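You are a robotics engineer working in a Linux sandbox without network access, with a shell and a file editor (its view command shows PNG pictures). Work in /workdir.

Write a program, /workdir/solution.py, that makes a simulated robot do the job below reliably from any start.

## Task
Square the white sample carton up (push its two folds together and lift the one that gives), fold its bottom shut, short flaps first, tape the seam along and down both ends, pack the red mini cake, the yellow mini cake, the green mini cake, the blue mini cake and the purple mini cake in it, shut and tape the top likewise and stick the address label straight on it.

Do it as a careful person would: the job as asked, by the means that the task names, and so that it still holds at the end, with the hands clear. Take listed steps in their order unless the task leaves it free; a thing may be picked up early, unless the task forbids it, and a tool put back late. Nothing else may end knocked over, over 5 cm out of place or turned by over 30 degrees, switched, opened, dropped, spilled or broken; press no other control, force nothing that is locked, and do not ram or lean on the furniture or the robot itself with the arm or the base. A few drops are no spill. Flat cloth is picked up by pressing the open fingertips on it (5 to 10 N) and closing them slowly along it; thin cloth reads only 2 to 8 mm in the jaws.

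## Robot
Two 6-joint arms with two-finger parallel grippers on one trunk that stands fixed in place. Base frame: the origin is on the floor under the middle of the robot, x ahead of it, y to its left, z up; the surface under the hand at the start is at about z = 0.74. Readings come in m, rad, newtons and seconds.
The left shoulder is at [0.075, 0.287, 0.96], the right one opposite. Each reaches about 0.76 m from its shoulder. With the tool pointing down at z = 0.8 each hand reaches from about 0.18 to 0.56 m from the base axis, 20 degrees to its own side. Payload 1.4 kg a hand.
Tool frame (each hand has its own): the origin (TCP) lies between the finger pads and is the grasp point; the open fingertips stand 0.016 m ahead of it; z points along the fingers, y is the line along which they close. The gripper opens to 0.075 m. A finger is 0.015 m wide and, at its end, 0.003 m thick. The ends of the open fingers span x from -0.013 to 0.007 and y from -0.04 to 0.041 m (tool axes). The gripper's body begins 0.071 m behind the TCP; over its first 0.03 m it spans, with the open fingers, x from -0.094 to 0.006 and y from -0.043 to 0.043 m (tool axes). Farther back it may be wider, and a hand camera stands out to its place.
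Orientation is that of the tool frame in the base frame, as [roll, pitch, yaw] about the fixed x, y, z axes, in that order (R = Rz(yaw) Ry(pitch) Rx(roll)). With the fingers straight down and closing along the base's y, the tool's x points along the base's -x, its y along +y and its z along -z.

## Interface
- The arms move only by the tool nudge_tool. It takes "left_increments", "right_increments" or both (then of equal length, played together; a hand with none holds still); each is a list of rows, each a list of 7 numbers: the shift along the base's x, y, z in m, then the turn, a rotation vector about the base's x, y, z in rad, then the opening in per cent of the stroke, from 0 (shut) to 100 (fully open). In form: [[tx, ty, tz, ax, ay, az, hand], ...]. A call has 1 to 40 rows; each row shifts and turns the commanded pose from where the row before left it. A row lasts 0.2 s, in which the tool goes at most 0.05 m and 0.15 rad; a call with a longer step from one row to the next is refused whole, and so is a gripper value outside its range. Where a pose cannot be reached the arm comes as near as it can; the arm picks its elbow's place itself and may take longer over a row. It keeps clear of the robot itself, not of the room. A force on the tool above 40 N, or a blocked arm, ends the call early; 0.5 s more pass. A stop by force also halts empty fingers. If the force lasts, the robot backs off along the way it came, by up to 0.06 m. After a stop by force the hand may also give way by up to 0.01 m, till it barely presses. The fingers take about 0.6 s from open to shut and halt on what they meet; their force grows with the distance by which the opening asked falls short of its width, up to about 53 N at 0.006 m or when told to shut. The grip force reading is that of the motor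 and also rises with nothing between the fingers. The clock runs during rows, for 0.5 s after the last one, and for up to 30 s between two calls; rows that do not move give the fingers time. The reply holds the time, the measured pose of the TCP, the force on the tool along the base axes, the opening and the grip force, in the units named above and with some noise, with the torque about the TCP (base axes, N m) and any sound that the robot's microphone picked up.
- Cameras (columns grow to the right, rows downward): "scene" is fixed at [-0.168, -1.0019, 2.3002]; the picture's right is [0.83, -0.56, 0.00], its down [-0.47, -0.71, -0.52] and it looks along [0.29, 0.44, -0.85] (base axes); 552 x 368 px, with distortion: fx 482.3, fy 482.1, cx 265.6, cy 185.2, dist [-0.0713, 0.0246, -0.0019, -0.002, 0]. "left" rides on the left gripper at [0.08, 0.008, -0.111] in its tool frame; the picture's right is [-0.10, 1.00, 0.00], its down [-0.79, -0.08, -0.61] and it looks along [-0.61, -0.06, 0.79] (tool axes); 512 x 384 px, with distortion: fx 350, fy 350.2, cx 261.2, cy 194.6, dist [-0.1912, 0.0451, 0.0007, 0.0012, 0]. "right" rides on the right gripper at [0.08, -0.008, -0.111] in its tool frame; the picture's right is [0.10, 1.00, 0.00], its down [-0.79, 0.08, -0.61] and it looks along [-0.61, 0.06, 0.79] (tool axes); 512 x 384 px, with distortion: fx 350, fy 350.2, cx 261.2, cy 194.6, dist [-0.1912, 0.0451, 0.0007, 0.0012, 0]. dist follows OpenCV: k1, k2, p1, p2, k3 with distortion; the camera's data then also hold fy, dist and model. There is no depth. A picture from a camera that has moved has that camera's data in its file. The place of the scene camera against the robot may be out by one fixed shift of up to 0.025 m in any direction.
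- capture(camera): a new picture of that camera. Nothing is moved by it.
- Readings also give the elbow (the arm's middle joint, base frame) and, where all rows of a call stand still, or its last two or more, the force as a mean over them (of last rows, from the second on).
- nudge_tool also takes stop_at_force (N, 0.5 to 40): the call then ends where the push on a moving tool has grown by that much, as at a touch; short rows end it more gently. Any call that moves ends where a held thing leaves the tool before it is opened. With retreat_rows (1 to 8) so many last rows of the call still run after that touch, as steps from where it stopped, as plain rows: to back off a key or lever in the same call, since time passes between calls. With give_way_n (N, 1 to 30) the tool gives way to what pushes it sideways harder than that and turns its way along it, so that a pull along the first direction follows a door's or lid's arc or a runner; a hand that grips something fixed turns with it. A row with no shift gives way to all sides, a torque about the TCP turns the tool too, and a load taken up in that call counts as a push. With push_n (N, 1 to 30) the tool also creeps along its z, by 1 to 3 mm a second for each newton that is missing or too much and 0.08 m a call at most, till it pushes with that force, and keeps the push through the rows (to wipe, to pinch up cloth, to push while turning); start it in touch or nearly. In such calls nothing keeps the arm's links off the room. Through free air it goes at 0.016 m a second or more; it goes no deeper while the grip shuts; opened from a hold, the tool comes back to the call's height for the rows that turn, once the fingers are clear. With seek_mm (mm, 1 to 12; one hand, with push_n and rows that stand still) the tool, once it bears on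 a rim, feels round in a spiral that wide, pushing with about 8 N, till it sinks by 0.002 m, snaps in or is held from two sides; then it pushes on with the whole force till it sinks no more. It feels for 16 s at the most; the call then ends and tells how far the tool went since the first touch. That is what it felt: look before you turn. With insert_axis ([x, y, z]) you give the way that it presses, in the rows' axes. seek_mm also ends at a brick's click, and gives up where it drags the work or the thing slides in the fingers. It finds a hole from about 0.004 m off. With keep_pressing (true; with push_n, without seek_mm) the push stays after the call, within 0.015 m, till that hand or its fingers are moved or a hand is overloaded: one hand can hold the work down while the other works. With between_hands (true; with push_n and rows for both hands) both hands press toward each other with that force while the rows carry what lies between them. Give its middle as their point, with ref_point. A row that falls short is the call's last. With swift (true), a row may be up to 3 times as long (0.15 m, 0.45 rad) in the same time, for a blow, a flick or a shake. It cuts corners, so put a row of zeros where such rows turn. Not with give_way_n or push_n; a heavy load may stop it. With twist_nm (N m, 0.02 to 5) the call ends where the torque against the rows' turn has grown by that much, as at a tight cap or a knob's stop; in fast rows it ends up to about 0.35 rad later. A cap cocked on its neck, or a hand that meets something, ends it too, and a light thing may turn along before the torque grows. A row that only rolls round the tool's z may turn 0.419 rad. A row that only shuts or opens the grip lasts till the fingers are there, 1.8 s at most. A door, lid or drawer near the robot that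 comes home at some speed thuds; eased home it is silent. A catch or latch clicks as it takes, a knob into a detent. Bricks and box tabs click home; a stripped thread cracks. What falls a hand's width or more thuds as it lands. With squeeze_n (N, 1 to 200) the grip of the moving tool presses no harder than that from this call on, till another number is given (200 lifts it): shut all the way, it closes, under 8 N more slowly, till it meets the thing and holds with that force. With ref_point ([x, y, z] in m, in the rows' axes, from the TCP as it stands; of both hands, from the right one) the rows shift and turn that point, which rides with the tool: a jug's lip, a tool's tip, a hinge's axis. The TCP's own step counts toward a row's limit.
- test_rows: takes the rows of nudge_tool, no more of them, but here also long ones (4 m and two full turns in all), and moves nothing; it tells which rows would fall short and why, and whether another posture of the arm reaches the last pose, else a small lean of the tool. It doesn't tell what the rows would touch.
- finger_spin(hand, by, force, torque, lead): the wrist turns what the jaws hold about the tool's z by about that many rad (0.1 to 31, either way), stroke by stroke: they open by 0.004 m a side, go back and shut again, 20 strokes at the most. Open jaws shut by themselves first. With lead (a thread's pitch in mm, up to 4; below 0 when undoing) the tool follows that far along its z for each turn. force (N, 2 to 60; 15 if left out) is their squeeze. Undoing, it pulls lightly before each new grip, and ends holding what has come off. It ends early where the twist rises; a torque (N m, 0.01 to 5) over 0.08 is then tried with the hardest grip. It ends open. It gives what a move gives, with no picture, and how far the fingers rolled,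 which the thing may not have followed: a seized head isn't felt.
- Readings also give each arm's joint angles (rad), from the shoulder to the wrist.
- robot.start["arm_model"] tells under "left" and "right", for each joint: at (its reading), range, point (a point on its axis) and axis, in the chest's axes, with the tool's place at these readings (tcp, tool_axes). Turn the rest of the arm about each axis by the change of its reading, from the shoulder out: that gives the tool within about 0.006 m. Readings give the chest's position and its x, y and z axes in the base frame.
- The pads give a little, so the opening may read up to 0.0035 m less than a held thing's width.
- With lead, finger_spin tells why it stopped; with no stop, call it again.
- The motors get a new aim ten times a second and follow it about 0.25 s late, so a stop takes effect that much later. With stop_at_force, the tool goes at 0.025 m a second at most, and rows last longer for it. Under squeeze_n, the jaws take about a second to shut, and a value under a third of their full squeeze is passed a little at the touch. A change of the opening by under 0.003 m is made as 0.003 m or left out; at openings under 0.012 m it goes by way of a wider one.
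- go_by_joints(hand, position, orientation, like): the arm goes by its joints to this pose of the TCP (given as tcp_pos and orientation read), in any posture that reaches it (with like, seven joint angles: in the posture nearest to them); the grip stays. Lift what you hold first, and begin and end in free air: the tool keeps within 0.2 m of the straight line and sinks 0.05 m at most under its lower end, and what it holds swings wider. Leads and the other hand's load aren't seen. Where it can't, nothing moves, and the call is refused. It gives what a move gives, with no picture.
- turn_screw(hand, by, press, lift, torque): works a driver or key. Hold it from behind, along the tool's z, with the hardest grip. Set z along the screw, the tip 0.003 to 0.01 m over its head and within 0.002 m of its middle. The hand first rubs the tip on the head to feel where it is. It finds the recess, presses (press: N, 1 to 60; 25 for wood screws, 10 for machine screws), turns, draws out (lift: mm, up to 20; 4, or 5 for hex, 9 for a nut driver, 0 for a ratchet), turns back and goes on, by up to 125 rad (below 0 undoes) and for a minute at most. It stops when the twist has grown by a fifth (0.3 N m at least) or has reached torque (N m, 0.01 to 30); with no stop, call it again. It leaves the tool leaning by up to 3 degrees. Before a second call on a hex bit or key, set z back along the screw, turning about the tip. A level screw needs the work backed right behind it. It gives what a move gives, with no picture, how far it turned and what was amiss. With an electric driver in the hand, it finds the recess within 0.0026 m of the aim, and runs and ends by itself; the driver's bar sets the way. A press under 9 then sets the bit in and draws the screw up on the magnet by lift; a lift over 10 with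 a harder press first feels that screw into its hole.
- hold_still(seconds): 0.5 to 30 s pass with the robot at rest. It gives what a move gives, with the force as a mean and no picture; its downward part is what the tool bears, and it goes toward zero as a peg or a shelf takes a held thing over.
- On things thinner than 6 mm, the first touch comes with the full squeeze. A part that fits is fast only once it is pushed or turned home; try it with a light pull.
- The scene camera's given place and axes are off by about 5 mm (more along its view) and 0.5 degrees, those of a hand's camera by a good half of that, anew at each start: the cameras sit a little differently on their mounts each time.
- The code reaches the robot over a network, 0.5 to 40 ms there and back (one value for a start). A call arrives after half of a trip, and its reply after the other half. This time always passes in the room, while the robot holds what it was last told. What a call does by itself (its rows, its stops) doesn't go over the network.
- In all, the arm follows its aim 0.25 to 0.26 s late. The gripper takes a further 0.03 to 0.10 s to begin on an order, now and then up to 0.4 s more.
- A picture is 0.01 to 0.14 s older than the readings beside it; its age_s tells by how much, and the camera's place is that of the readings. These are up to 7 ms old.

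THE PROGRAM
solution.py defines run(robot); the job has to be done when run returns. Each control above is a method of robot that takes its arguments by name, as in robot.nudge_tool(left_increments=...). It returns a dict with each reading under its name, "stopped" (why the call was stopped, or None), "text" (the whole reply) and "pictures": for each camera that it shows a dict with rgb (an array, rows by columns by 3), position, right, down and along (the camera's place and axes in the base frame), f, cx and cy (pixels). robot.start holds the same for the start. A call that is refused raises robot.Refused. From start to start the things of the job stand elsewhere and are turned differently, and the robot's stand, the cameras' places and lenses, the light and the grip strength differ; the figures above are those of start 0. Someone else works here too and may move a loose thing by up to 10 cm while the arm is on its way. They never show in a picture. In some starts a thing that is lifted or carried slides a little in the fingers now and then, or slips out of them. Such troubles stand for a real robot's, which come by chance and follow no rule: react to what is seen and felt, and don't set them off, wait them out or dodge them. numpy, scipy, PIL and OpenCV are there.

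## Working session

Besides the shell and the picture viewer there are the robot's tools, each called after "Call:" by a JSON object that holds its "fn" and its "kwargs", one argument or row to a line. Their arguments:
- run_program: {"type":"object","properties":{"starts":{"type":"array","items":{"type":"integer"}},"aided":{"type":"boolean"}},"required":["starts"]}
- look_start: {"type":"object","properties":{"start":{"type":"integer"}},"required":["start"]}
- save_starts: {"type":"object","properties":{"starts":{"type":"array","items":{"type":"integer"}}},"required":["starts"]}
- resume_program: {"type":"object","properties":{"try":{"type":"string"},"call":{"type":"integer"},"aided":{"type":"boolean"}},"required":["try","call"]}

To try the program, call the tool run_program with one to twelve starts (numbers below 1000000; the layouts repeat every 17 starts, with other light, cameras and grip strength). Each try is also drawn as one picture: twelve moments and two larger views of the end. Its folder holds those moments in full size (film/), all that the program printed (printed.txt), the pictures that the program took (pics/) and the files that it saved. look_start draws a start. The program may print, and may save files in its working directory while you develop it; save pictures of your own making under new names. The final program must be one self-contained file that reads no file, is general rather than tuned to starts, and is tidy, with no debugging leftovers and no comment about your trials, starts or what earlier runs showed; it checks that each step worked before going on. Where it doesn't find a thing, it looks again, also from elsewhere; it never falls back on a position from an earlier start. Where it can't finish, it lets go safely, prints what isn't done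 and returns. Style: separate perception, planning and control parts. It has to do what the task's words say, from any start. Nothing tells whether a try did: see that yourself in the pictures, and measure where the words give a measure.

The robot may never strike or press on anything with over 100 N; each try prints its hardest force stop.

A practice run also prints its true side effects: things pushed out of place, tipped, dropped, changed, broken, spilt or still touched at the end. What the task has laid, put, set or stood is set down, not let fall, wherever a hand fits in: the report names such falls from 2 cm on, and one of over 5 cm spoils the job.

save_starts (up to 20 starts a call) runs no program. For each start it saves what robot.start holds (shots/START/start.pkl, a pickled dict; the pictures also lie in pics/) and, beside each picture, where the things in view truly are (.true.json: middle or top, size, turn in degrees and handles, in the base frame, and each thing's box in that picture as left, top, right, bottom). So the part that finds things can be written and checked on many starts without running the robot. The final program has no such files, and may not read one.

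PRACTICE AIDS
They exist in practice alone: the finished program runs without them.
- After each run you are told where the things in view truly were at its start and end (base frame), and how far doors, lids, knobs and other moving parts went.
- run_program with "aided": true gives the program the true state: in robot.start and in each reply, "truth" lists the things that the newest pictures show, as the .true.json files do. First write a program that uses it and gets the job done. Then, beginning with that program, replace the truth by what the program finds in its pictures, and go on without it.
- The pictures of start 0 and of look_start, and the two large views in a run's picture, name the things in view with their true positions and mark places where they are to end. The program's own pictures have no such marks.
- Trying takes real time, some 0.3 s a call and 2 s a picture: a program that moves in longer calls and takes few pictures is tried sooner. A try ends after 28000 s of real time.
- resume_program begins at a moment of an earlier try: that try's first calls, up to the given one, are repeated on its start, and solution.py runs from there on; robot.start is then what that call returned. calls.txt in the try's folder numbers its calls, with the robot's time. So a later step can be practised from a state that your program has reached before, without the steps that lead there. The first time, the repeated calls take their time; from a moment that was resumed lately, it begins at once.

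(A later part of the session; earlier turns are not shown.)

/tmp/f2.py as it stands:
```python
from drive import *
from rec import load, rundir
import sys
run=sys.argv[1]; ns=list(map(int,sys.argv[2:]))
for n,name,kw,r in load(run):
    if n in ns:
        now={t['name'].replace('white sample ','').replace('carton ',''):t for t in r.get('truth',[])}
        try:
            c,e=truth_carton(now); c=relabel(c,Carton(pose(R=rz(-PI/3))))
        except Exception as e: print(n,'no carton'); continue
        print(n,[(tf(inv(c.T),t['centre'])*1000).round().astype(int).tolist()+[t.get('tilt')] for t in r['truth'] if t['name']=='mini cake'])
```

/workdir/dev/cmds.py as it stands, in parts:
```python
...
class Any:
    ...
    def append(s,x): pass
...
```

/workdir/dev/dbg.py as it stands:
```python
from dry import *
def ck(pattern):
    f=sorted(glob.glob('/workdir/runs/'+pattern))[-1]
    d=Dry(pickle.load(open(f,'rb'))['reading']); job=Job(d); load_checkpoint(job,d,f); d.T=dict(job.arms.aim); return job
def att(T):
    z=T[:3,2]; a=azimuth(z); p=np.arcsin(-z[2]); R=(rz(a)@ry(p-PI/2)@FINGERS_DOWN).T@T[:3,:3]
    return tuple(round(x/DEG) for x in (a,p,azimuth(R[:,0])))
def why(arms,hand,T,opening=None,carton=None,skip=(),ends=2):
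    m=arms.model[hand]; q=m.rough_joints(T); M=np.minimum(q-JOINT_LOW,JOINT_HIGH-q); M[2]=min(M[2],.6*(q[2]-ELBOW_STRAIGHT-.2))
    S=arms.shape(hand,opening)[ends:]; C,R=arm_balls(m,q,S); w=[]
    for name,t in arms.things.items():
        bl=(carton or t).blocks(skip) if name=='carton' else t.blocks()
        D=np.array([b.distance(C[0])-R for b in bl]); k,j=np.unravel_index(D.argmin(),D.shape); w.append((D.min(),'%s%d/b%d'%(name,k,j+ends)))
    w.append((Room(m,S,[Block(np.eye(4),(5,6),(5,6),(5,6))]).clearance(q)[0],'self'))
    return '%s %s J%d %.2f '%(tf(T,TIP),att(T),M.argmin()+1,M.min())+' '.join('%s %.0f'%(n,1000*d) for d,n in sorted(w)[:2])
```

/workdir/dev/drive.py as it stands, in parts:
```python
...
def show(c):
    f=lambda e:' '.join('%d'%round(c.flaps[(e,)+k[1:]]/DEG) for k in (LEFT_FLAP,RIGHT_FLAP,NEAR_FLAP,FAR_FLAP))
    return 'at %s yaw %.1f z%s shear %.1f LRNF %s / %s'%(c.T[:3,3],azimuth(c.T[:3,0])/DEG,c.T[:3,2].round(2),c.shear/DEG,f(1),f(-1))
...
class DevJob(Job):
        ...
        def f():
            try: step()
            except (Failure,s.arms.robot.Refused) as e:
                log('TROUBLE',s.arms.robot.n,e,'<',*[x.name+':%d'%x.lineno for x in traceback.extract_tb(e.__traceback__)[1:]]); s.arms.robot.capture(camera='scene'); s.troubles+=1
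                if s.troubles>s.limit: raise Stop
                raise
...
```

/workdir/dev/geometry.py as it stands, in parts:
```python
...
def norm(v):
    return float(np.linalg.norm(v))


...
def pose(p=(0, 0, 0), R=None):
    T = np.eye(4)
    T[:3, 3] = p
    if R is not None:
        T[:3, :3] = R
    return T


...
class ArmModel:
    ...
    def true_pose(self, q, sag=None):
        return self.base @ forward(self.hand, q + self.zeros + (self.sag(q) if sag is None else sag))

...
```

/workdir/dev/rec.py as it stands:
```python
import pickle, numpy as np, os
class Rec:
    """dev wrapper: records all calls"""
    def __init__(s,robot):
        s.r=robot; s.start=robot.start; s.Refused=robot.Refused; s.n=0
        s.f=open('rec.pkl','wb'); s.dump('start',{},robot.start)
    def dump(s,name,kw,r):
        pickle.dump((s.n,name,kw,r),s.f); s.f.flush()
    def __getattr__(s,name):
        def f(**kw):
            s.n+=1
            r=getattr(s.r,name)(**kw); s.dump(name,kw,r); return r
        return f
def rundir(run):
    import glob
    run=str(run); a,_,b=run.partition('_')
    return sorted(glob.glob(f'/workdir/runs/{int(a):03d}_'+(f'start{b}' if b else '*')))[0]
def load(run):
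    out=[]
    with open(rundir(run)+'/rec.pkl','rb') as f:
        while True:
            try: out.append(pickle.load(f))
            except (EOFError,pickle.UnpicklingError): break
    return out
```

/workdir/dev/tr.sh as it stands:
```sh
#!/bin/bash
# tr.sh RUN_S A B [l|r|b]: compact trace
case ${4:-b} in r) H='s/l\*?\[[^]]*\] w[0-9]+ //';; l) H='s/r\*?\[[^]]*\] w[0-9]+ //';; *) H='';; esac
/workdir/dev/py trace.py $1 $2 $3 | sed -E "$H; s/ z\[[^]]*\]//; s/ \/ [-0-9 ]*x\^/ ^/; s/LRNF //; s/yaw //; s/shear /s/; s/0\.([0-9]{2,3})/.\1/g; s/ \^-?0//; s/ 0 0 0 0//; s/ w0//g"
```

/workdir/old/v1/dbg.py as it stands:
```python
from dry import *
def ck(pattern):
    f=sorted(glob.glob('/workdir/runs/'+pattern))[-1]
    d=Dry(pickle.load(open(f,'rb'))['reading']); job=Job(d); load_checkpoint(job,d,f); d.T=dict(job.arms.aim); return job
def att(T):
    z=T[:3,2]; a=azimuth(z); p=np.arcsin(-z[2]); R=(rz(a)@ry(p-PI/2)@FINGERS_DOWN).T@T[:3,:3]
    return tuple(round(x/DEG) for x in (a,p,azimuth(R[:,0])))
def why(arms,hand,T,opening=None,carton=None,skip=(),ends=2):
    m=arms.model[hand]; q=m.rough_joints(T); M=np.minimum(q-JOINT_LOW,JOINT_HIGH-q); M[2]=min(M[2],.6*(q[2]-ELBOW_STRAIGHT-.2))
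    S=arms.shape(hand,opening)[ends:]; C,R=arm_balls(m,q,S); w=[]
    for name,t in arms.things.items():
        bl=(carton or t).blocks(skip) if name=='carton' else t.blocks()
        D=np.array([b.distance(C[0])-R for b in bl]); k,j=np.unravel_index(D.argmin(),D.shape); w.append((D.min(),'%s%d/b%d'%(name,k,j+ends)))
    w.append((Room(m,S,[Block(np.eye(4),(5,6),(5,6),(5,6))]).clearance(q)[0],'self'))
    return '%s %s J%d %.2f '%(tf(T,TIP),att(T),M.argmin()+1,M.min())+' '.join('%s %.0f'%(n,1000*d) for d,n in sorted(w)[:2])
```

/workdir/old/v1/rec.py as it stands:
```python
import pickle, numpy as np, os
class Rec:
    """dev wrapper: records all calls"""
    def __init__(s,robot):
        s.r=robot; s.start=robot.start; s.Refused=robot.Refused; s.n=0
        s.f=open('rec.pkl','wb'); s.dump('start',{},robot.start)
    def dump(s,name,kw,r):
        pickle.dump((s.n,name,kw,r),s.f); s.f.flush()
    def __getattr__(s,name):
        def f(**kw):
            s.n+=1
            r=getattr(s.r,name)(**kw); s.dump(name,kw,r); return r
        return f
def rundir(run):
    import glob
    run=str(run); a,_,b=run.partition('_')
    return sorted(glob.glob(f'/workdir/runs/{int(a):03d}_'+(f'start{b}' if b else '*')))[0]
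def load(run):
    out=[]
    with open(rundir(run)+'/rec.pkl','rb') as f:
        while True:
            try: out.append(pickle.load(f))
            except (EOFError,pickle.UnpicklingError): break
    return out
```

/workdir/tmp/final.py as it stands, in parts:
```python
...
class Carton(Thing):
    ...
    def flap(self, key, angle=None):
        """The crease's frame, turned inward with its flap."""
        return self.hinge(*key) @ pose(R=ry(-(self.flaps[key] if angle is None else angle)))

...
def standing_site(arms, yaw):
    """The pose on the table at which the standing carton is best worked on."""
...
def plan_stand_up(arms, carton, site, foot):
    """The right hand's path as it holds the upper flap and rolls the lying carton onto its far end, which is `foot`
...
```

View /workdir/runs/071_start120/film.png

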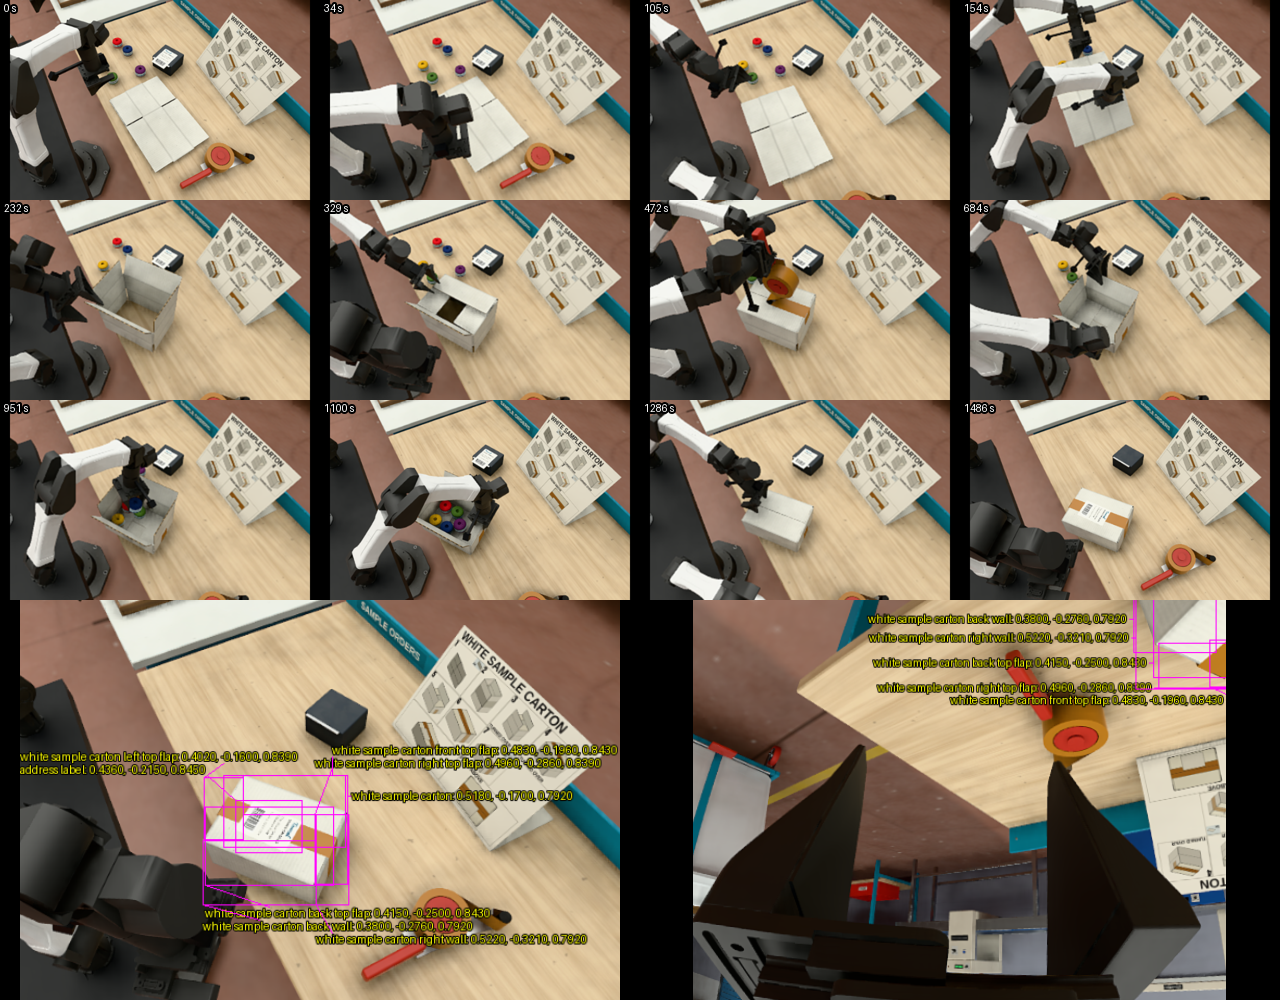

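```bash
cd /workdir/dev; export OMP_NUM_THREADS=1 OPENBLAS_NUM_THREADS=1; ./tr.sh 71_124 185 196 r; ./tr.sh 71_120 146 156 r; cat gtrace.py; ./py gtrace.py 71_124 302 326; ./py gtrace.py 71_120 241 251
```

```text
185 r*[544 -291 968] w62 [.447 -.217 .876] -58.1 s2.3 0 59 -29 -27
186 r*[544 -292 968] w62 [.447 -.217 .876] -58.1 s2.3 0 59 -29 -27
187 r*[545 -292 967] w62 [.447 -.217 .876] -58.1 s2.3 0 59 -29 -27
188 r*[540 -286 931] w70 [.446 -.216 .876] -58.1 s2.3 0 83 -29 -27
189 r*[539 -286 919] w70 [.446 -.216 .876] -58.1 s2.2 0 98 -29 -27
190 r*[537 -282 901] w63 [.446 -.216 .876] -58.4 s2.3 0 117 -29 -27
191 r*[536 -280 887] w47 [.447 -.218 .876] -58.1 s2.0 0 130 -29 -27
192 r*[539 -282 887] w37 [.445 -.215 .876] -57.8 s1.8 0 138 -29 -27 stopped in row 1 (right hand): the held thing left the tool; the commanded pose is now the measured one
194 r*[539 -282 887] w37 [.445 -.215 .876] -57.8 s1.8 0 138 -29 -27 stopped in row 1 (right hand): the held thing left the tool; the commanded pose is now the measured one
195 r[539 -282 887] w37 [.445 -.215 .876] -57.8 s1.8 0 138 -29 -27
196 r[539 -282 887] w37 [.445 -.215 .876] -57.8 s1.8 0 138 -29 -27
146 r*[547 -287 961] w63 [.45 -.215 .876] -57.6 s2.5 0 58 -28 -26
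147 r*[547 -287 963] w63 [.45 -.215 .876] -57.6 s2.5 0 58 -28 -26
148 r*[543 -281 934] w69 [.449 -.214 .876] -57.5 s2.5 0 81 -28 -26
149 r*[542 -279 918] w69 [.449 -.213 .876] -57.6 s2.3 0 98 -28 -26
150 r*[540 -276 902] w63 [.45 -.214 .876] -57.6 s2.3 0 115 -28 -26
151 r*[540 -275 889] w49 [.45 -.214 .876] -57.8 s2.5 0 128 -28 -26
152 r*[541 -279 886] w36 [.448 -.21 .876] -57.5 s2.8 0 139 -28 -26
153 r*[544 -281 883] w28 [.447 -.208 .876] -57.3 s2.9 0 149 -28 -26
154 r*[545 -278 874] w31 [.447 -.208 .876] -57.1 s2.9 0 152 -28 -26
155 r[544 -278 871] w30 [.446 -.208 .876] -57.2 s2.9 0 153 -28 -26
156 r*[548 -285 989] w62 [.451 -.218 .876] -60.0 s2.3 0 99 -28 -26
"""python gtrace.py RUN_START a b : roller in the carton's frame"""
from drive import *
from rec import load, rundir
run,a,b=sys.argv[1],int(sys.argv[2]),int(sys.argv[3])
d=pickle.load(open(sorted(glob.glob(rundir(run)+'/ck_*.pkl'))[-1],'rb')); M=d['arms']['model']; m=M['right']; m.load=(Gun.MASS,tf(inv(TAPING_GRIP),Gun.CENTRE)); tr={}
for n,name,kw,r in load(run):
    now={t['name'].replace('white sample ','').replace('carton ',''):t for t in r.get('truth',[])}; tr.update(now)
    if not a<=n<=b or name!='nudge_tool' or 'right_increments' not in kw: continue
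    c=relabel(truth_carton({**{k:t for k,t in tr.items() if k=='left wall' and not any(f in now for f in('left wall','right wall'))},**now})[0],Carton(pose(R=rz(-1))))
    G=inv(c.T)@m.true_pose(np.delete(r['right_joint angles'],2))@inv(TAPING_GRIP); f=lambda v:' '.join('%d'%round(x) for x in v)
    print(n,'roller',f(1000*(G[:3,3]-vec(0,0,TOP))),'e %d'%(np.arctan2(-G[2,0],G[0,0])/DEG),'lean %d'%(np.arcsin(G[2,2])/DEG),'F',f(c.T[:3,:3].T@r['right_contact_force']),
      'true-est',f(1000*(tf(inv(c.T),now['red tape gun']['centre'])-tf(G,Gun.MIDDLE))) if 'red tape gun' in now else '',r.get('heard') or '')
302 roller 443 -55 -125 e 1 lean 88 F 0 1 -7 true-est 0 -1 1 
303 roller 167 -1 -42 e 120 lean 0 F -8 -3 -5 true-est -1 -4 3 
304 roller 167 -1 -42 e 120 lean 0 F -5 -2 -5 true-est -1 -4 3 
305 roller 148 2 -54 e 120 lean 0 F 8 3 -3 true-est 0 -5 1 
306 roller 138 1 -51 e 121 lean 0 F 13 2 -4 true-est 1 -5 2 
307 roller 132 -1 -45 e 124 lean 1 F 8 0 -4 true-est 3 -5 2 rip
308 roller 132 1 -30 e 124 lean 0 F 6 0 -6 true-est 3 -5 2 rip
309 roller 131 5 -4 e 119 lean 0 F 13 3 -1 true-est 2 -6 2 rip
310 roller 140 4 -14 e 112 lean 0 F 11 4 -2 true-est 0 -6 1 
311 roller 156 5 9 e 105 lean 0 F 9 3 -1 true-est 1 -5 2 
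312 roller 134 2 13 e 102 lean 0 F 8 3 -1 true-est 1 -5 2 
313 roller 134 -15 -30 e 99 lean 5 F 2 1 -5 true-est 1 -6 1 snap
314 roller 130 -12 -35 e 88 lean 6 F 9 2 -2 true-est 4 -5 3 
315 roller 130 4 -46 e 83 lean 10 F 7 1 -4 true-est 4 -4 3 rip, rip
319 roller 131 -11 -59 e 80 lean 15 F 5 2 -3 true-est 4 -4 3 
320 roller 134 -12 -56 e 70 lean 16 F 11 4 -2 true-est 6 -5 3 
321 roller 137 -13 -33 e 54 lean 14 F 12 2 -1 true-est 6 -6 3 snap
322 roller 126 -2 -9 e 42 lean 12 F 10 0 0 true-est 6 -6 4 rip
323 roller 40 45 9 e 45 lean 1 F 1 0 -1 true-est 1 -6 4 
324 roller 5 36 15 e 43 lean -1 F 1 1 -1 true-est 3 -5 1 snap
325 roller 26 29 11 e 36 lean -2 F 0 1 2 true-est 2 -5 1 
326 roller 36 24 10 e 28 lean -2 F 0 0 5 true-est 4 -5 1 
241 roller 147 1 -54 e 115 lean 0 F 9 3 -3 true-est 1 -4 4 
242 roller 137 1 -52 e 116 lean 0 F 8 3 -3 true-est 1 -4 5 
243 roller 130 -1 -50 e 116 lean 0 F 12 1 -6 true-est 4 -4 5 rip
244 roller 129 1 -34 e 117 lean 0 F 0 -1 -8 true-est 3 -5 4 rip
245 roller 130 2 -13 e 117 lean 0 F 5 -1 -7 true-est 3 -4 4 
246 roller 133 4 -5 e 111 lean 0 F 10 4 -1 true-est 1 -4 5 
247 roller 133 2 14 e 105 lean 0 F 4 1 -5 true-est 1 -3 5 
248 roller 112 -1 13 e 102 lean 0 F 9 4 0 true-est 1 -2 4 
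249 roller 110 -4 6 e 98 lean 1 F 6 1 6 true-est -1 -2 6 rip
250 roller 75 1 5 e 91 lean 1 F 5 2 7 true-est 0 -1 7 rip
251 roller 30 0 5 e 86 lean 1 F 4 1 7 true-est 0 0 8 rip
```

```bash
cd /workdir/dev; export OMP_NUM_THREADS=1 OPENBLAS_NUM_THREADS=1; ./tr.sh 71_124 286 290 l;  ./tr.sh 71_124 304 313 b; ./tr.sh 71_124 402 410 b; ./tr.sh 71_120 241 248 b; ./py gtrace.py 71_124 403 431
```

```text
286 l*[407 -158 1002] w75 [.449 -.22 .876] -53.3 s-0.1 87 90 51 49
287 l*[408 -158 1001] w75 [.449 -.22 .876] -53.3 s-0.1 87 90 51 49
288 l*[406 -156 927] w74 [.449 -.22 .876] -53.4 s-0.1 90 90 90 90
289 l[406 -156 927] w74 [.449 -.22 .876] -53.4 s-0.1 90 90 90 90
290 l[406 -156 927] w74 [.449 -.22 .876] -53.4 s-0.1 90 90 90 90
304 l*[408 -156 926] w75 r*[637 -440 1031] w22 [.449 -.22 .876] -53.4 s-0.1 90 90 90 90
305 l*[407 -157 926] w75 r*[629 -423 1019] w22 [.449 -.22 .876] -53.4 s-0.1 90 90 90 90
306 l*[407 -157 926] w75 r*[623 -415 1021] w22 [.449 -.22 .876] -53.4 s-0.1 90 90 90 90
307 l*[413 -163 927] w75 r*[616 -404 1018] w22 [.439 -.208 .876] -53.4 s0.4 90 90 90 90 rip
308 l*[413 -163 927] w75 r*[617 -403 1034] w22 [.439 -.208 .876] -53.4 s0.4 90 90 90 90 rip
309 l*[413 -164 927] w75 r*[610 -391 1072] w22 [.438 -.207 .876] -53.4 s0.3 90 90 90 90 rip
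310 l*[410 -161 926] w75 r*[603 -384 1074] w22 [.438 -.207 .876] -53.4 s0.3 90 90 90 90
311 l*[409 -159 925] w75 r*[602 -382 1108] w22 [.438 -.207 .876] -53.4 s0.3 90 90 90 90
312 l*[409 -159 926] w75 r*[581 -356 1117] w22 [.438 -.207 .876] -53.4 s0.3 90 90 90 90
313 l*[409 -159 926] w75 r*[573 -353 1074] w22 [.438 -.207 .876] -53.4 s0.3 90 90 90 90 snap
402 l*[408 -147 926] w74 r*[624 -419 1020] w22 [.45 -.214 .876] -54.8 s2.1 90 90 90 90
403 l*[408 -147 926] w74 r*[620 -414 1021] w22 [.45 -.214 .876] -54.9 s2.1 90 90 90 90
404 l*[409 -149 927] w74 r*[617 -410 1023] w22 [.45 -.214 .876] -54.9 s2.1 90 90 90 90
405 l*[409 -149 927] w74 r*[619 -408 1039] w22 [.45 -.214 .876] -54.9 s2.1 90 90 90 90 rip
406 l*[409 -149 927] w74 r*[613 -397 1071] w22 [.45 -.214 .876] -54.9 s2.1 90 90 90 90 rip
407 l*[408 -148 926] w74 r*[605 -387 1084] w22 [.45 -.214 .876] -54.9 s2.1 90 90 90 90
408 l*[409 -147 926] w74 r*[595 -373 1110] w22 [.45 -.214 .876] -54.9 s2.1 90 90 90 90
409 l*[408 -148 927] w74 r*[580 -350 1120] w22 [.45 -.214 .876] -54.9 s2.1 90 90 90 90
410 l*[409 -148 927] w74 r*[568 -339 1123] w22 [.45 -.214 .876] -54.9 s2.1 90 90 90 90 rip
241 l*[405 -157 926] w75 r*[623 -412 1028] w22 [.45 -.222 .876] -53.4 s0.7 90 90 90 90
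242 l*[405 -157 926] w75 r*[619 -404 1029] w22 [.451 -.222 .876] -53.3 s0.7 90 90 90 90
243 l*[405 -159 926] w75 r*[615 -400 1031] w22 [.451 -.222 .877] -53.3 s0.7 90 90 90 90 rip
244 l*[405 -158 926] w75 r*[616 -399 1047] w22 [.451 -.222 .877] -53.3 s0.7 90 90 90 90 rip
245 l*[405 -157 926] w75 r*[617 -399 1068] w22 [.45 -.221 .877] -53.3 s0.7 90 90 90 90
246 l*[405 -157 926] w75 r*[610 -388 1086] w22 [.451 -.222 .876] -53.2 s0.7 90 90 90 90
247 l*[405 -157 925] w75 r*[600 -379 1113] w22 [.451 -.222 .876] -53.2 s0.7 90 90 90 90
248 l*[405 -157 925] w75 r*[581 -354 1116] w22 [.451 -.222 .876] -53.2 s0.7 90 90 90 90
403 roller 139 1 -51 e 120 lean 0 F 12 3 -3 true-est -3 -5 -3 
404 roller 133 0 -49 e 121 lean 0 F 16 2 -5 true-est 1 -5 -2 
405 roller 133 5 -33 e 120 lean 0 F 6 -1 -7 true-est 1 -5 -2 rip
406 roller 132 5 -10 e 116 lean 0 F 6 0 -6 true-est 2 -5 -2 rip
407 roller 135 5 -7 e 110 lean 0 F 11 3 -2 true-est 0 -5 -3 
408 roller 131 4 12 e 106 lean 0 F 1 0 -6 true-est 0 -4 -3 
409 roller 116 4 16 e 101 lean 0 F 0 -1 -6 true-est 1 -5 -2 
410 roller 117 1 13 e 96 lean 0 F 4 0 8 true-est -1 -4 -1 rip
411 roller 112 5 12 e 85 lean 0 F 7 2 7 true-est 3 -4 1 
412 roller 15 6 12 e 84 lean 0 F 3 0 8 true-est 2 -4 1 rip, rip
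416 roller -33 5 12 e 80 lean 0 F 3 3 8 true-est 2 -3 1 rip
417 roller -71 5 11 e 75 lean 0 F 3 1 9 true-est 3 -3 2 rip
418 roller -103 7 12 e 66 lean 0 F 1 1 6 true-est 3 -4 1 rip
419 roller -111 6 12 e 55 lean 0 F 3 1 5 true-est 4 -5 -1 rip
420 roller -121 9 13 e 46 lean 0 F 1 -1 -1 true-est 4 -5 0 
421 roller -147 9 8 e 41 lean 0 F 2 -2 -4 true-est 3 -5 -2 
422 roller -144 10 -1 e 37 lean 0 F -1 1 -1 true-est 4 -6 -2 
423 roller -140 9 -14 e 32 lean -1 F -1 2 -2 true-est 3 -6 -1 
424 roller -136 4 -13 e 31 lean 0 F -3 -1 -5 true-est 1 -5 -2 rip
425 roller -137 5 -26 e 30 lean 0 F -5 1 0 true-est 2 -5 -1 
426 roller -136 5 -38 e 30 lean 0 F -4 -1 -1 true-est 1 -5 0 rip
427 roller -136 6 -46 e 30 lean 0 F -5 -1 -1 true-est 1 -5 -2 
428 roller -136 8 -48 e 41 lean 0 F -6 2 -6 true-est 1 -5 -1 
429 roller -136 9 -47 e 49 lean 0 F -4 1 -7 true-est 0 -5 -2 snap
430 roller -164 4 -49 e 42 lean 0 F 3 -5 -5 true-est 4 -6 -2 
```

```bash
cd /workdir/dev; export OMP_NUM_THREADS=1 OPENBLAS_NUM_THREADS=1; cat > brace.py <<'E'
"""python brace.py RUN_S...: the left hand's attitude and slip at each first rip"""
from drive import *
from rec import load, rundir
for run in sys.argv[1:]:
    d=pickle.load(open(sorted(glob.glob(rundir(run)+'/ck_*.pkl'))[-1],'rb')); m=d['arms']['model']['left']; m.load=(0.,vec(0,0,0)); R=[x for x in load(run) if 'left_joint angles' in x[3]]; last=-99
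    for i,(n,name,kw,r) in enumerate(R):
        if 'rip' in str(r.get('heard')):
            if n>last+30:
                P=[m.true_pose(np.delete(x[3]['left_joint angles'],2)) for x in R[i-3:i+26]]; C=rz(-53*DEG); f=lambda v:' '.join('%d'%round(x) for x in v)
                L=C.T@P[0][:3,:3]; L2=C.T@P[-8][:3,:3]
                print(run,n,'z',L[:,2].round(2),'y',L[:,1].round(3),'h %.1f'%(1000*tf(P[0],TIP)[2]),'slip',f([1000*(tf(T,TIP)-tf(P[0],TIP))@C[:,0] for T in P[1:9]]),'| z',L2[:,2].round(2),f([1000*(tf(T,TIP)-tf(P[-12],TIP))@C[:,0] for T in P[-8:-1]]))
            last=n
E
./py brace.py 68_16 68_21 69_104 69_110 71_120 71_124
```

```text
68_16 411 z [ 0.62 -0.07 -0.78] y [ 0.103  0.995 -0.005] h 922.2 slip 0 0 0 -1 -1 -2 0 0 | z [ 0.45 -0.06 -0.89] 2 2 2 2 2 2 2
68_21 425 z [ 0.62 -0.09 -0.78] y [ 0.123  0.992 -0.019] h 925.1 slip 0 0 1 1 1 0 0 0 | z [ 0.63 -0.1  -0.77] 5 5 5 4 4 4 4
69_104 348 z [ 0.63  0.   -0.78] y [-0.  1.  0.] h 923.2 slip 0 0 1 1 1 0 0 0 | z [ 0.59 -0.46 -0.67] 0 0 0 0 0 0 0
69_110 454 z [ 0.64 -0.   -0.77] y [ 0.002  1.    -0.003] h 925.6 slip 0 0 1 1 1 0 0 0 | z [ 0.59 -0.45 -0.67] 0 0 -1 -1 -1 -1 0
69_110 830 z [ 0.56  0.01 -0.83] y [-0.026  1.    -0.001] h 841.8 slip 0 0 2 2 2 1 0 0 | z [ 0.6  -0.45 -0.66] -1 0 -1 -1 -1 -1 -1
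71_120 243 z [ 0.63 -0.   -0.78] y [ 0.007  1.    -0.   ] h 925.5 slip 0 0 1 1 1 1 0 0 | z [ 0.6  -0.46 -0.66] 0 0 -1 -1 -1 -1 -1
71_120 687 z [ 0.56  0.01 -0.83] y [-0.003  1.     0.005] h 842.4 slip 0 0 2 2 2 -1 -1 0 | z [ 0.6  -0.45 -0.66] 0 0 -2 -2 -2 -2 -1
71_124 307 z [ 0.7  -0.   -0.71] y [0.012 1.    0.011] h 926.0 slip 0 0 9 9 9 5 3 3 | z [ 0.59 -0.45 -0.67] -3 -2 -6 -6 -6 -6 -4
71_124 405 z [ 0.63 -0.02 -0.78] y [0.038 0.999 0.009] h 926.1 slip 0 2 2 2 0 0 1 1 | z [ 0.6  -0.44 -0.66] 0 -2 -2 -2 -2 -1 -1
71_124 835 z [ 0.55  0.   -0.83] y [0.008 1.    0.007] h 842.8 slip 0 0 2 2 2 0 0 0 | z [ 0.6  -0.45 -0.66] 0 0 -2 -2 -2 -2 -1
```

```bash
cd /workdir/dev; export OMP_NUM_THREADS=1 OPENBLAS_NUM_THREADS=1; cat > slip.py <<'E'
"""python slip.py RUN_S...: slip of closed tips on the carton's upper side, with the normal in the tool frame"""
from drive import *
from rec import load, rundir
rows=[]
for run in sys.argv[1:]:
    d=pickle.load(open(sorted(glob.glob(rundir(run)+'/ck_*.pkl'))[-1],'rb')); M=d['arms']['model']; prev={}
    for m in M.values(): m.load=(0.,vec(0,0,0))
    for n,name,kw,r in load(run):
        if name!='nudge_tool': continue
        c=[t for t in r.get('truth',[]) if t['name']=='white sample carton']
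        for h in SIDE:
            T=M[h].true_pose(np.delete(r[h+'_joint angles'],2)); p=tf(T,TIP); now=None
            if c and r[h+'_grip_width']<.002 and (abs(p[2]-.747)<.008 or abs(p[2]-.926)<.005 or abs(p[2]-.842)<.005):
                now=(n,tf(inv(pose(c[0]['centre'],rz(c[0]['yaw']*DEG))),p),T[2,:3],p)
                if prev.get(h) and abs(prev[h][3][2]-p[2])<.006 and h+'_increments' in kw:
                    cmd=norm(np.sum(kw[h+'_increments'],0)[:2])
                    if cmd>.008 and abs(now[1][0])<.25 and not(p[2]<.8 and -.14<now[1][0]<-.11): rows.append((h[0],run,n,prev[h][2].round(2),now[2].round(2),'z%.3f cmd %.0f slip %.0f'%(p[2],1000*cmd,1000*norm((now[1]-prev[h][1])[:2]))))
            prev[h]=now
for x in rows: print(*x)
E
./py slip.py 68_16 68_21 69_104 69_110 71_120 71_124 | sed 's/  */ /g; s/0\.\([0-9]\)/.\1/g' | awk '{k=$1 $2 $4 $5 $6; if(k!=l)print; l=k}'
```

```text
r 68_16 85 [-.01 -0. -1. ] [-.05 .01 -1. ] z.750 cmd 31 slip 6
r 68_16 86 [-.05 .01 -1. ] [-.05 .01 -1. ] z.750 cmd 29 slip 6
l 68_16 95 [ .1 .62 -.78] [ .11 .64 -.76] z.747 cmd 22 slip 3
r 68_16 95 [-.01 -.01 -1. ] [-.03 .03 -1. ] z.750 cmd 37 slip 6
l 68_16 96 [ .11 .64 -.76] [ .08 .48 -.88] z.746 cmd 13 slip 4
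r 68_16 96 [-.03 .03 -1. ] [-.02 .02 -1. ] z.750 cmd 35 slip 9
l 68_16 97 [ .08 .48 -.88] [ .09 .49 -.87] z.746 cmd 12 slip 1
r 68_16 97 [-.02 .02 -1. ] [-.03 .03 -1. ] z.751 cmd 29 slip 17
l 68_16 107 [ .08 .46 -.88] [ .08 .48 -.88] z.746 cmd 12 slip 3
r 68_16 107 [-.01 -0. -1. ] [-.02 .01 -1. ] z.750 cmd 21 slip 4
r 68_16 108 [-.02 .01 -1. ] [-.03 .03 -1. ] z.750 cmd 16 slip 10
r 68_16 109 [-.03 .03 -1. ] [-.04 .03 -1. ] z.750 cmd 16 slip 9
l 68_16 119 [ .08 .46 -.88] [ .08 .47 -.88] z.746 cmd 12 slip 2
r 68_16 119 [-.01 -.01 -1. ] [-.02 .01 -1. ] z.750 cmd 20 slip 2
r 68_16 120 [-.02 .01 -1. ] [-.04 .03 -1. ] z.750 cmd 14 slip 6
r 68_16 121 [-.04 .03 -1. ] [-.04 .04 -1. ] z.750 cmd 16 slip 11
l 68_16 131 [ .08 .46 -.88] [ .08 .47 -.88] z.747 cmd 11 slip 4
r 68_16 131 [-.01 -.01 -1. ] [-.02 0. -1. ] z.750 cmd 18 slip 2
r 68_16 132 [-.02 0. -1. ] [-.04 .03 -1. ] z.750 cmd 11 slip 4
r 68_16 133 [-.04 .03 -1. ] [-.04 .03 -1. ] z.750 cmd 13 slip 9
l 68_16 156 [ .07 .47 -.88] [ .08 .48 -.87] z.747 cmd 12 slip 1
r 68_16 156 [-0. -0. -1.] [-.01 0. -1. ] z.750 cmd 18 slip 1
r 68_16 157 [-.01 0. -1. ] [-.03 .03 -1. ] z.750 cmd 11 slip 4
r 68_16 158 [-.03 .03 -1. ] [-.03 .03 -1. ] z.750 cmd 14 slip 5
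l 68_16 168 [ .08 .46 -.88] [ .08 .47 -.88] z.747 cmd 10 slip 2
r 68_16 168 [-.01 -0. -1. ] [-.02 0. -1. ] z.751 cmd 15 slip 1
r 68_16 169 [-.02 0. -1. ] [-.03 .02 -1. ] z.750 cmd 8 slip 3
r 68_16 170 [-.03 .02 -1. ] [-.04 .03 -1. ] z.751 cmd 10 slip 6
l 68_16 211 [ .07 .46 -.89] [ .08 .48 -.87] z.746 cmd 16 slip 1
r 68_16 211 [ 0. -.01 -1. ] [-.01 -.01 -1. ] z.750 cmd 16 slip 2
r 68_16 212 [-.01 -.01 -1. ] [-.03 0. -1. ] z.750 cmd 11 slip 4
r 68_16 213 [-.03 0. -1. ] [-.04 .01 -1. ] z.751 cmd 13 slip 4
l 68_16 235 [ .01 -.54 -.84] [-.01 -.56 -.83] z.743 cmd 62 slip 5
l 68_21 102 [ .11 -.61 -.78] [ .08 -.49 -.87] z.748 cmd 31 slip 9
r 68_21 102 [-0. -.01 -1. ] [-0. .02 -1. ] z.750 cmd 37 slip 5
l 68_21 103 [ .08 -.49 -.87] [ .08 -.51 -.86] z.750 cmd 26 slip 2
r 68_21 103 [-0. .02 -1. ] [-0. .03 -1. ] z.751 cmd 30 slip 13
l 68_21 104 [ .08 -.51 -.86] [ .08 -.51 -.86] z.750 cmd 33 slip 5
r 68_21 104 [-0. .03 -1. ] [-0. .02 -1. ] z.751 cmd 31 slip 12
l 68_21 113 [ .08 .47 -.88] [ .08 .5 -.86] z.750 cmd 17 slip 2
r 68_21 113 [-.01 -.01 -1. ] [-.01 .01 -1. ] z.751 cmd 22 slip 3
l 68_21 114 [ .08 .5 -.86] [ .09 .51 -.86] z.749 cmd 12 slip 3
r 68_21 114 [-.01 .01 -1. ] [-.01 .01 -1. ] z.751 cmd 13 slip 3
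l 68_21 115 [ .09 .51 -.86] [ .09 .51 -.85] z.750 cmd 12 slip 1
r 68_21 115 [-.01 .01 -1. ] [-0. .01 -1. ] z.751 cmd 12 slip 3
l 68_21 156 [ .07 .48 -.88] [ .08 .5 -.86] z.750 cmd 20 slip 1
r 68_21 156 [-.01 -.01 -1. ] [-.01 -0. -1. ] z.751 cmd 21 slip 5
l 68_21 157 [ .08 .5 -.86] [ .08 .51 -.86] z.750 cmd 14 slip 1
r 68_21 157 [-.01 -0. -1. ] [-.01 -0. -1. ] z.751 cmd 14 slip 1
l 68_21 158 [ .08 .51 -.86] [ .09 .51 -.86] z.750 cmd 14 slip 1
r 68_21 158 [-.01 -0. -1. ] [-.01 0. -1. ] z.751 cmd 13 slip 1
l 68_21 177 [-.01 -.54 -.84] [-.03 -.56 -.83] z.746 cmd 56 slip 4
l 68_21 467 [ .06 -.31 -.95] [ .07 -.31 -.95] z.928 cmd 14 slip 2
r 68_21 467 [-.12 -.1 -.99] [-.11 -.1 -.99] z.927 cmd 12 slip 2
l 68_21 468 [ .07 -.31 -.95] [ .06 -.31 -.95] z.928 cmd 9 slip 1
l 69_104 54 [-.09 -.31 -.95] [-.1 -.31 -.95] z.749 cmd 61 slip 6
r 69_104 54 [-0. -0. -1.] [-.03 .02 -1. ] z.751 cmd 141 slip 38
l 69_104 62 [-.09 -.3 -.95] [-.1 -.3 -.95] z.747 cmd 18 slip 2
r 69_104 62 [-.01 -0. -1. ] [-.05 .04 -1. ] z.752 cmd 62 slip 17
l 69_104 70 [-.09 -.3 -.95] [-.08 -.33 -.94] z.747 cmd 22 slip 3
r 69_104 70 [-.01 -0. -1. ] [-.06 .04 -1. ] z.752 cmd 47 slip 13
l 69_104 78 [-.09 -.3 -.95] [-.08 -.33 -.94] z.747 cmd 23 slip 2
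r 69_104 78 [-.01 -0. -1. ] [-.05 .03 -1. ] z.752 cmd 45 slip 14
l 69_104 86 [-.1 -.3 -.95] [-.09 -.33 -.94] z.748 cmd 22 slip 3
r 69_104 86 [-.01 0. -1. ] [-.06 .04 -1. ] z.752 cmd 43 slip 9
l 69_104 94 [-.09 -.3 -.95] [-.08 -.31 -.95] z.747 cmd 22 slip 3
r 69_104 94 [-.01 0. -1. ] [-.06 .04 -1. ] z.752 cmd 40 slip 9
l 69_104 116 [-.09 -.3 -.95] [-.08 -.32 -.94] z.747 cmd 21 slip 3
r 69_104 116 [-.01 0. -1. ] [-.05 .03 -1. ] z.752 cmd 39 slip 8
l 69_104 124 [-.09 -.3 -.95] [-.08 -.32 -.94] z.748 cmd 21 slip 1
r 69_104 124 [-.01 -0. -1. ] [-.05 .04 -1. ] z.752 cmd 38 slip 7
l 69_104 132 [-.09 -.3 -.95] [-.08 -.31 -.95] z.748 cmd 21 slip 3
r 69_104 132 [-0. 0. -1.] [-.05 .04 -1. ] z.752 cmd 38 slip 7
l 69_104 140 [-.09 -.3 -.95] [-.09 -.32 -.94] z.747 cmd 21 slip 4
r 69_104 140 [-0. -0. -1.] [-.05 .04 -1. ] z.752 cmd 38 slip 8
l 69_104 368 [-.46 -.59 -.67] [-.46 -.59 -.67] z.923 cmd 18 slip 1
l 69_104 374 [-.45 -.59 -.67] [-.47 -.6 -.66] z.925 cmd 31 slip 2
l 69_104 394 [ .05 .31 -.95] [ .04 .33 -.94] z.927 cmd 53 slip 2
r 69_104 394 [-.05 .14 -.99] [-.05 .15 -.99] z.927 cmd 106 slip 1
r 69_104 404 [ .02 -.15 -.99] [ .02 -.16 -.99] z.928 cmd 42 slip 6
r 69_110 86 [-.01 -.01 -1. ] [ 0. -.02 -1. ] z.751 cmd 61 slip 4
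l 69_110 94 [ .09 -.62 -.78] [ .08 -.51 -.86] z.749 cmd 54 slip 7
r 69_110 94 [-.01 0. -1. ] [-.01 -.01 -1. ] z.752 cmd 50 slip 10
l 69_110 148 [ .07 .47 -.88] [ .09 .5 -.86] z.750 cmd 38 slip 4
r 69_110 148 [-.01 -0. -1. ] [-.02 -.01 -1. ] z.752 cmd 32 slip 3
l 69_110 184 [ .1 -.61 -.78] [ .08 -.5 -.86] z.749 cmd 54 slip 4
r 69_110 184 [-.01 -.01 -1. ] [-.03 .02 -1. ] z.752 cmd 61 slip 5
l 69_110 245 [ .08 -.47 -.88] [ .09 -.5 -.86] z.749 cmd 56 slip 3
r 69_110 245 [-.01 -0. -1. ] [-.04 .01 -1. ] z.752 cmd 54 slip 4
l 69_110 474 [-.46 -.58 -.67] [-.46 -.59 -.66] z.925 cmd 18 slip 1
l 69_110 480 [-.46 -.59 -.66] [-.47 -.59 -.65] z.928 cmd 30 slip 2
l 69_110 500 [ .05 -.32 -.95] [ .06 -.33 -.94] z.927 cmd 53 slip 4
r 69_110 500 [-.04 .15 -.99] [-.06 .16 -.99] z.926 cmd 139 slip 0
r 69_110 510 [-.04 -.15 -.99] [-.04 -.17 -.98] z.928 cmd 42 slip 7
l 69_110 850 [-.48 -.58 -.66] [-.47 -.58 -.66] z.842 cmd 20 slip 1
l 69_110 856 [-.47 -.58 -.66] [-.48 -.58 -.65] z.844 cmd 35 slip 3
l 71_120 54 [ .05 .32 -.95] [ .08 .33 -.94] z.747 cmd 86 slip 5
r 71_120 54 [-.01 -.01 -1. ] [-.01 .06 -1. ] z.751 cmd 150 slip 21
l 71_120 263 [-.47 -.59 -.66] [-.46 -.59 -.66] z.925 cmd 18 slip 2
l 71_120 269 [-.46 -.59 -.66] [-.47 -.59 -.66] z.926 cmd 30 slip 2
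l 71_120 289 [ .07 .47 -.88] [ .12 .63 -.77] z.928 cmd 103 slip 5
r 71_120 289 [ .02 .15 -.99] [ .01 .17 -.99] z.926 cmd 164 slip 4
l 71_120 297 [-.16 .59 -.79] [-.16 .61 -.78] z.925 cmd 35 slip 6
r 71_120 297 [-.14 .06 -.99] [-.13 .05 -.99] z.925 cmd 35 slip 9
r 71_120 308 [-.22 .24 -.94] [-.21 .26 -.94] z.929 cmd 41 slip 8
l 71_120 707 [-.47 -.58 -.66] [-.47 -.58 -.67] z.840 cmd 20 slip 1
l 71_120 713 [-.47 -.58 -.67] [-.47 -.58 -.66] z.842 cmd 36 slip 2
r 71_124 84 [-0. -.01 -1. ] [ .01 .01 -1. ] z.751 cmd 107 slip 1
l 71_124 92 [ .04 -.31 -.95] [ .04 -.34 -.94] z.746 cmd 83 slip 6
r 71_124 92 [-.01 -0. -1. ] [-.03 .01 -1. ] z.751 cmd 90 slip 5
l 71_124 327 [-.46 -.59 -.67] [-.44 -.6 -.67] z.926 cmd 17 slip 3
l 71_124 335 [-.44 -.6 -.67] [-.45 -.6 -.66] z.928 cmd 28 slip 2
l 71_124 424 [-.19 -.72 -.66] [-.18 -.72 -.67] z.924 cmd 15 slip 2
l 71_124 430 [-.18 -.72 -.67] [-.19 -.73 -.66] z.926 cmd 25 slip 2
l 71_124 463 [ .05 .33 -.94] [ .04 .34 -.94] z.928 cmd 47 slip 4
r 71_124 463 [-.05 .14 -.99] [-.07 .16 -.99] z.928 cmd 133 slip 2
r 71_124 476 [-.31 -.13 -.94] [-.31 -.14 -.94] z.930 cmd 40 slip 7
l 71_124 855 [-.47 -.58 -.66] [-.46 -.58 -.67] z.842 cmd 20 slip 2
l 71_124 861 [-.47 -.58 -.67] [-.47 -.59 -.66] z.844 cmd 34 slip 2
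```

```bash
cd /workdir/dev; export OMP_NUM_THREADS=1 OPENBLAS_NUM_THREADS=1; ./tr.sh 71_124 484 494 r; ./py /tmp/f2.py 71_120 545;  ./py /tmp/f2.py 71_124 717; cat mont.py; cd ../runs/071_start124/pics; ls | grep png | grep -E "^(44|45|49|35)"
```

```text
485 r*[380 -309 1062] w75 [.49 -.225 .828] -69.8 s-2.1 0 0 3 1
486 r[380 -309 1062] w75 [.49 -.225 .828] -69.8 s-2.1 0 0 3 1
489 r*[344 -249 929] w51 [.49 -.225 .828] -69.8 s-2.1 0 0 1 1
490 r*[374 -210 913] w51 [.49 -.225 .828] -69.8 s-2.1 0 0 1 1
491 r*[376 -210 909] w51 [.49 -.225 .828] -69.8 s-2.1 0 0 1 2
492 r*[376 -210 908] w51 [.49 -.225 .828] -69.8 s-2.1 0 0 1 3
493 r*[383 -209 938] w34 [.494 -.223 .849] -74.8 s-2.1 0 0 1 -3 ^-9
545 [[-84, 44, -25, 0], [-82, -37, -25, 0], [-23, 45, -26, 6], [-23, -41, -26, 6], [21, -3, -26, 6]]
717 [[-82, 43, -25, 0], [-76, -36, -25, 0], [-22, 44, -26, 6], [-23, -51, -26, 6], [6, -4, -28, 0]]
import sys,glob,cv2,numpy as np
# usage: mont.py run pattern cols scale [first last]
from rec import rundir; run=rundir(sys.argv[1])
fs=sorted(glob.glob(run+'/'+sys.argv[2]+'.png')); cols=int(sys.argv[3]); sc=float(sys.argv[4])
if len(sys.argv)>5: fs=fs[int(sys.argv[5]):(int(sys.argv[6]) if len(sys.argv)>6 else None)]
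ims=[]
for f in fs:
    im=cv2.imread(f); im=cv2.resize(im,None,fx=sc,fy=sc,interpolation=cv2.INTER_AREA if sc<1 else cv2.INTER_CUBIC)
    cv2.putText(im,f.split('/')[-1][:-4],(3,14),0,0.5,(0,255,255),1); ims.append(im)
H=max(i.shape[0] for i in ims);W=max(i.shape[1] for i in ims)
ims=[np.pad(i,((0,H-i.shape[0]),(0,W-i.shape[1]),(0,0))) for i in ims]
while len(ims)%cols: ims.append(np.zeros_like(ims[0]))
cv2.imwrite('/workdir/tmp/m.png',np.vstack([np.hstack(ims[i:i+cols]) for i in range(0,len(ims),cols)]))
print(len(fs))
490_right.png
491_scene.png
```

```bash
cd /workdir/dev; export OMP_NUM_THREADS=1 OPENBLAS_NUM_THREADS=1; cat pv.py | head -30; ls ../runs/071_start124/ | grep -E "see_(44|45|46|35|48)"; cat > /tmp/f5.py <<'E'
from dbg import *
job=ck('071_start124/ck_488*'); a=job.arms; c=job.carton
meet,path,merit,st=plan_stand_up(a,c,standing_site(a,STANDING_YAW),TOP)
F=c.flap(FAR_FLAP)
for T in (meet,path[0]): print((tf(inv(F)@T,TIP)*1000).round(),(tf(T,TIP)*1000).round(),(inv(F)@T)[:3,:3].round(2).T.tolist(),merit)
print(show(c))
ims=[]
for n in (444,457):
    d=pickle.load(open('/workdir/runs/071_start124/see_%d_carton.pkl'%n,'rb')); ims.append(np.hstack([v.rgb for v in d['views']]))
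cv2.imwrite('/workdir/tmp/m.png',np.vstack(ims)[...,::-1])
E
./py /tmp/f5.py
```

```text
"""perception evaluation helpers"""
from drive import *
import finders as F
def surveys(): return sorted(glob.glob('/workdir/runs/067*/see_052*'))+sorted(glob.glob('/workdir/runs/045*/see_052*'))
@functools.lru_cache(None)
def pal(start):
    d=pickle.load(open(sorted(glob.glob('/workdir/runs/*_start%d/see_0*_things.pkl'%start))[-1],'rb'))
    return {h:Palette([v for v in d['views'] if v.hand==h]) for h in SIDE},d['true']['bench']
def sample(f):
    f=f if f[0]=='/' else sorted(glob.glob('/workdir/runs/'+f))[-1]
    d=pickle.load(open(f,'rb')); P,b=pal(int(f.split('_start')[1].split('/')[0])); A=dict(zip(SIDE,d.get('arms',(None,None))))
    d['ev']=[Evidence(v,P[v.hand],A[OTHER[v.hand]],(lambda p:np.abs(b.inside(p)-.25)<.25) if d['kind']=='carton' else None) for v in d['views'] if v.hand]; return d
def overlay(e,things,cols=((0,255,0),(0,0,255),(255,0,0)),sc=1.):
    im=e.view.rgb[...,::-1].copy(); im[e.known==0,0]=110; im=cv2.resize(im,None,fx=sc,fy=sc,interpolation=cv2.INTER_AREA if sc<1 else cv2.INTER_CUBIC)
    for t,c in zip(things,itertools.cycle(cols)):
        if t is None: continue
        for a,b in (e.view.project(Outline(t,e.view.eye).pieces)+.5)*sc-.5:
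            if min(a.min(),b.min())>-300: cv2.line(im,tuple(((.8*a+.2*b)*16).astype(int).tolist()),tuple(((.2*a+.8*b)*16).astype(int).tolist()),c,1,cv2.LINE_AA,4)
    return im
def sheet(ims,cols):
    ims=list(ims)
    while len(ims)%cols: ims.append(ims[0]*0)
    cv2.imwrite('/workdir/tmp/m.png',np.vstack([np.hstack(ims[i:i+cols]) for i in range(0,len(ims),cols)]))
see_353_carton.pkl
see_444_carton.pkl
see_444_tape.pkl
see_457_carton.pkl
see_460_tape.pkl
see_469_carton.pkl
see_488_carton.pkl
[-7. 48. 53.] [ 377. -209.  908.] [[0.25, 0.87, 0.43], [0.87, -0.0, -0.5], [-0.43, 0.5, -0.75]] 0.3655460187313792
[26. 48. 44.] [ 385. -206.  941.] [[0.25, 0.87, 0.43], [0.87, -0.0, -0.5], [-0.43, 0.5, -0.75]] 0.3655460187313792
at [ 0.492 -0.222  0.828] yaw -69.4 z[-0.94 -0.35  0.  ] shear -2.7 LRNF 0 0 0 0 / 90 90 90 90
```

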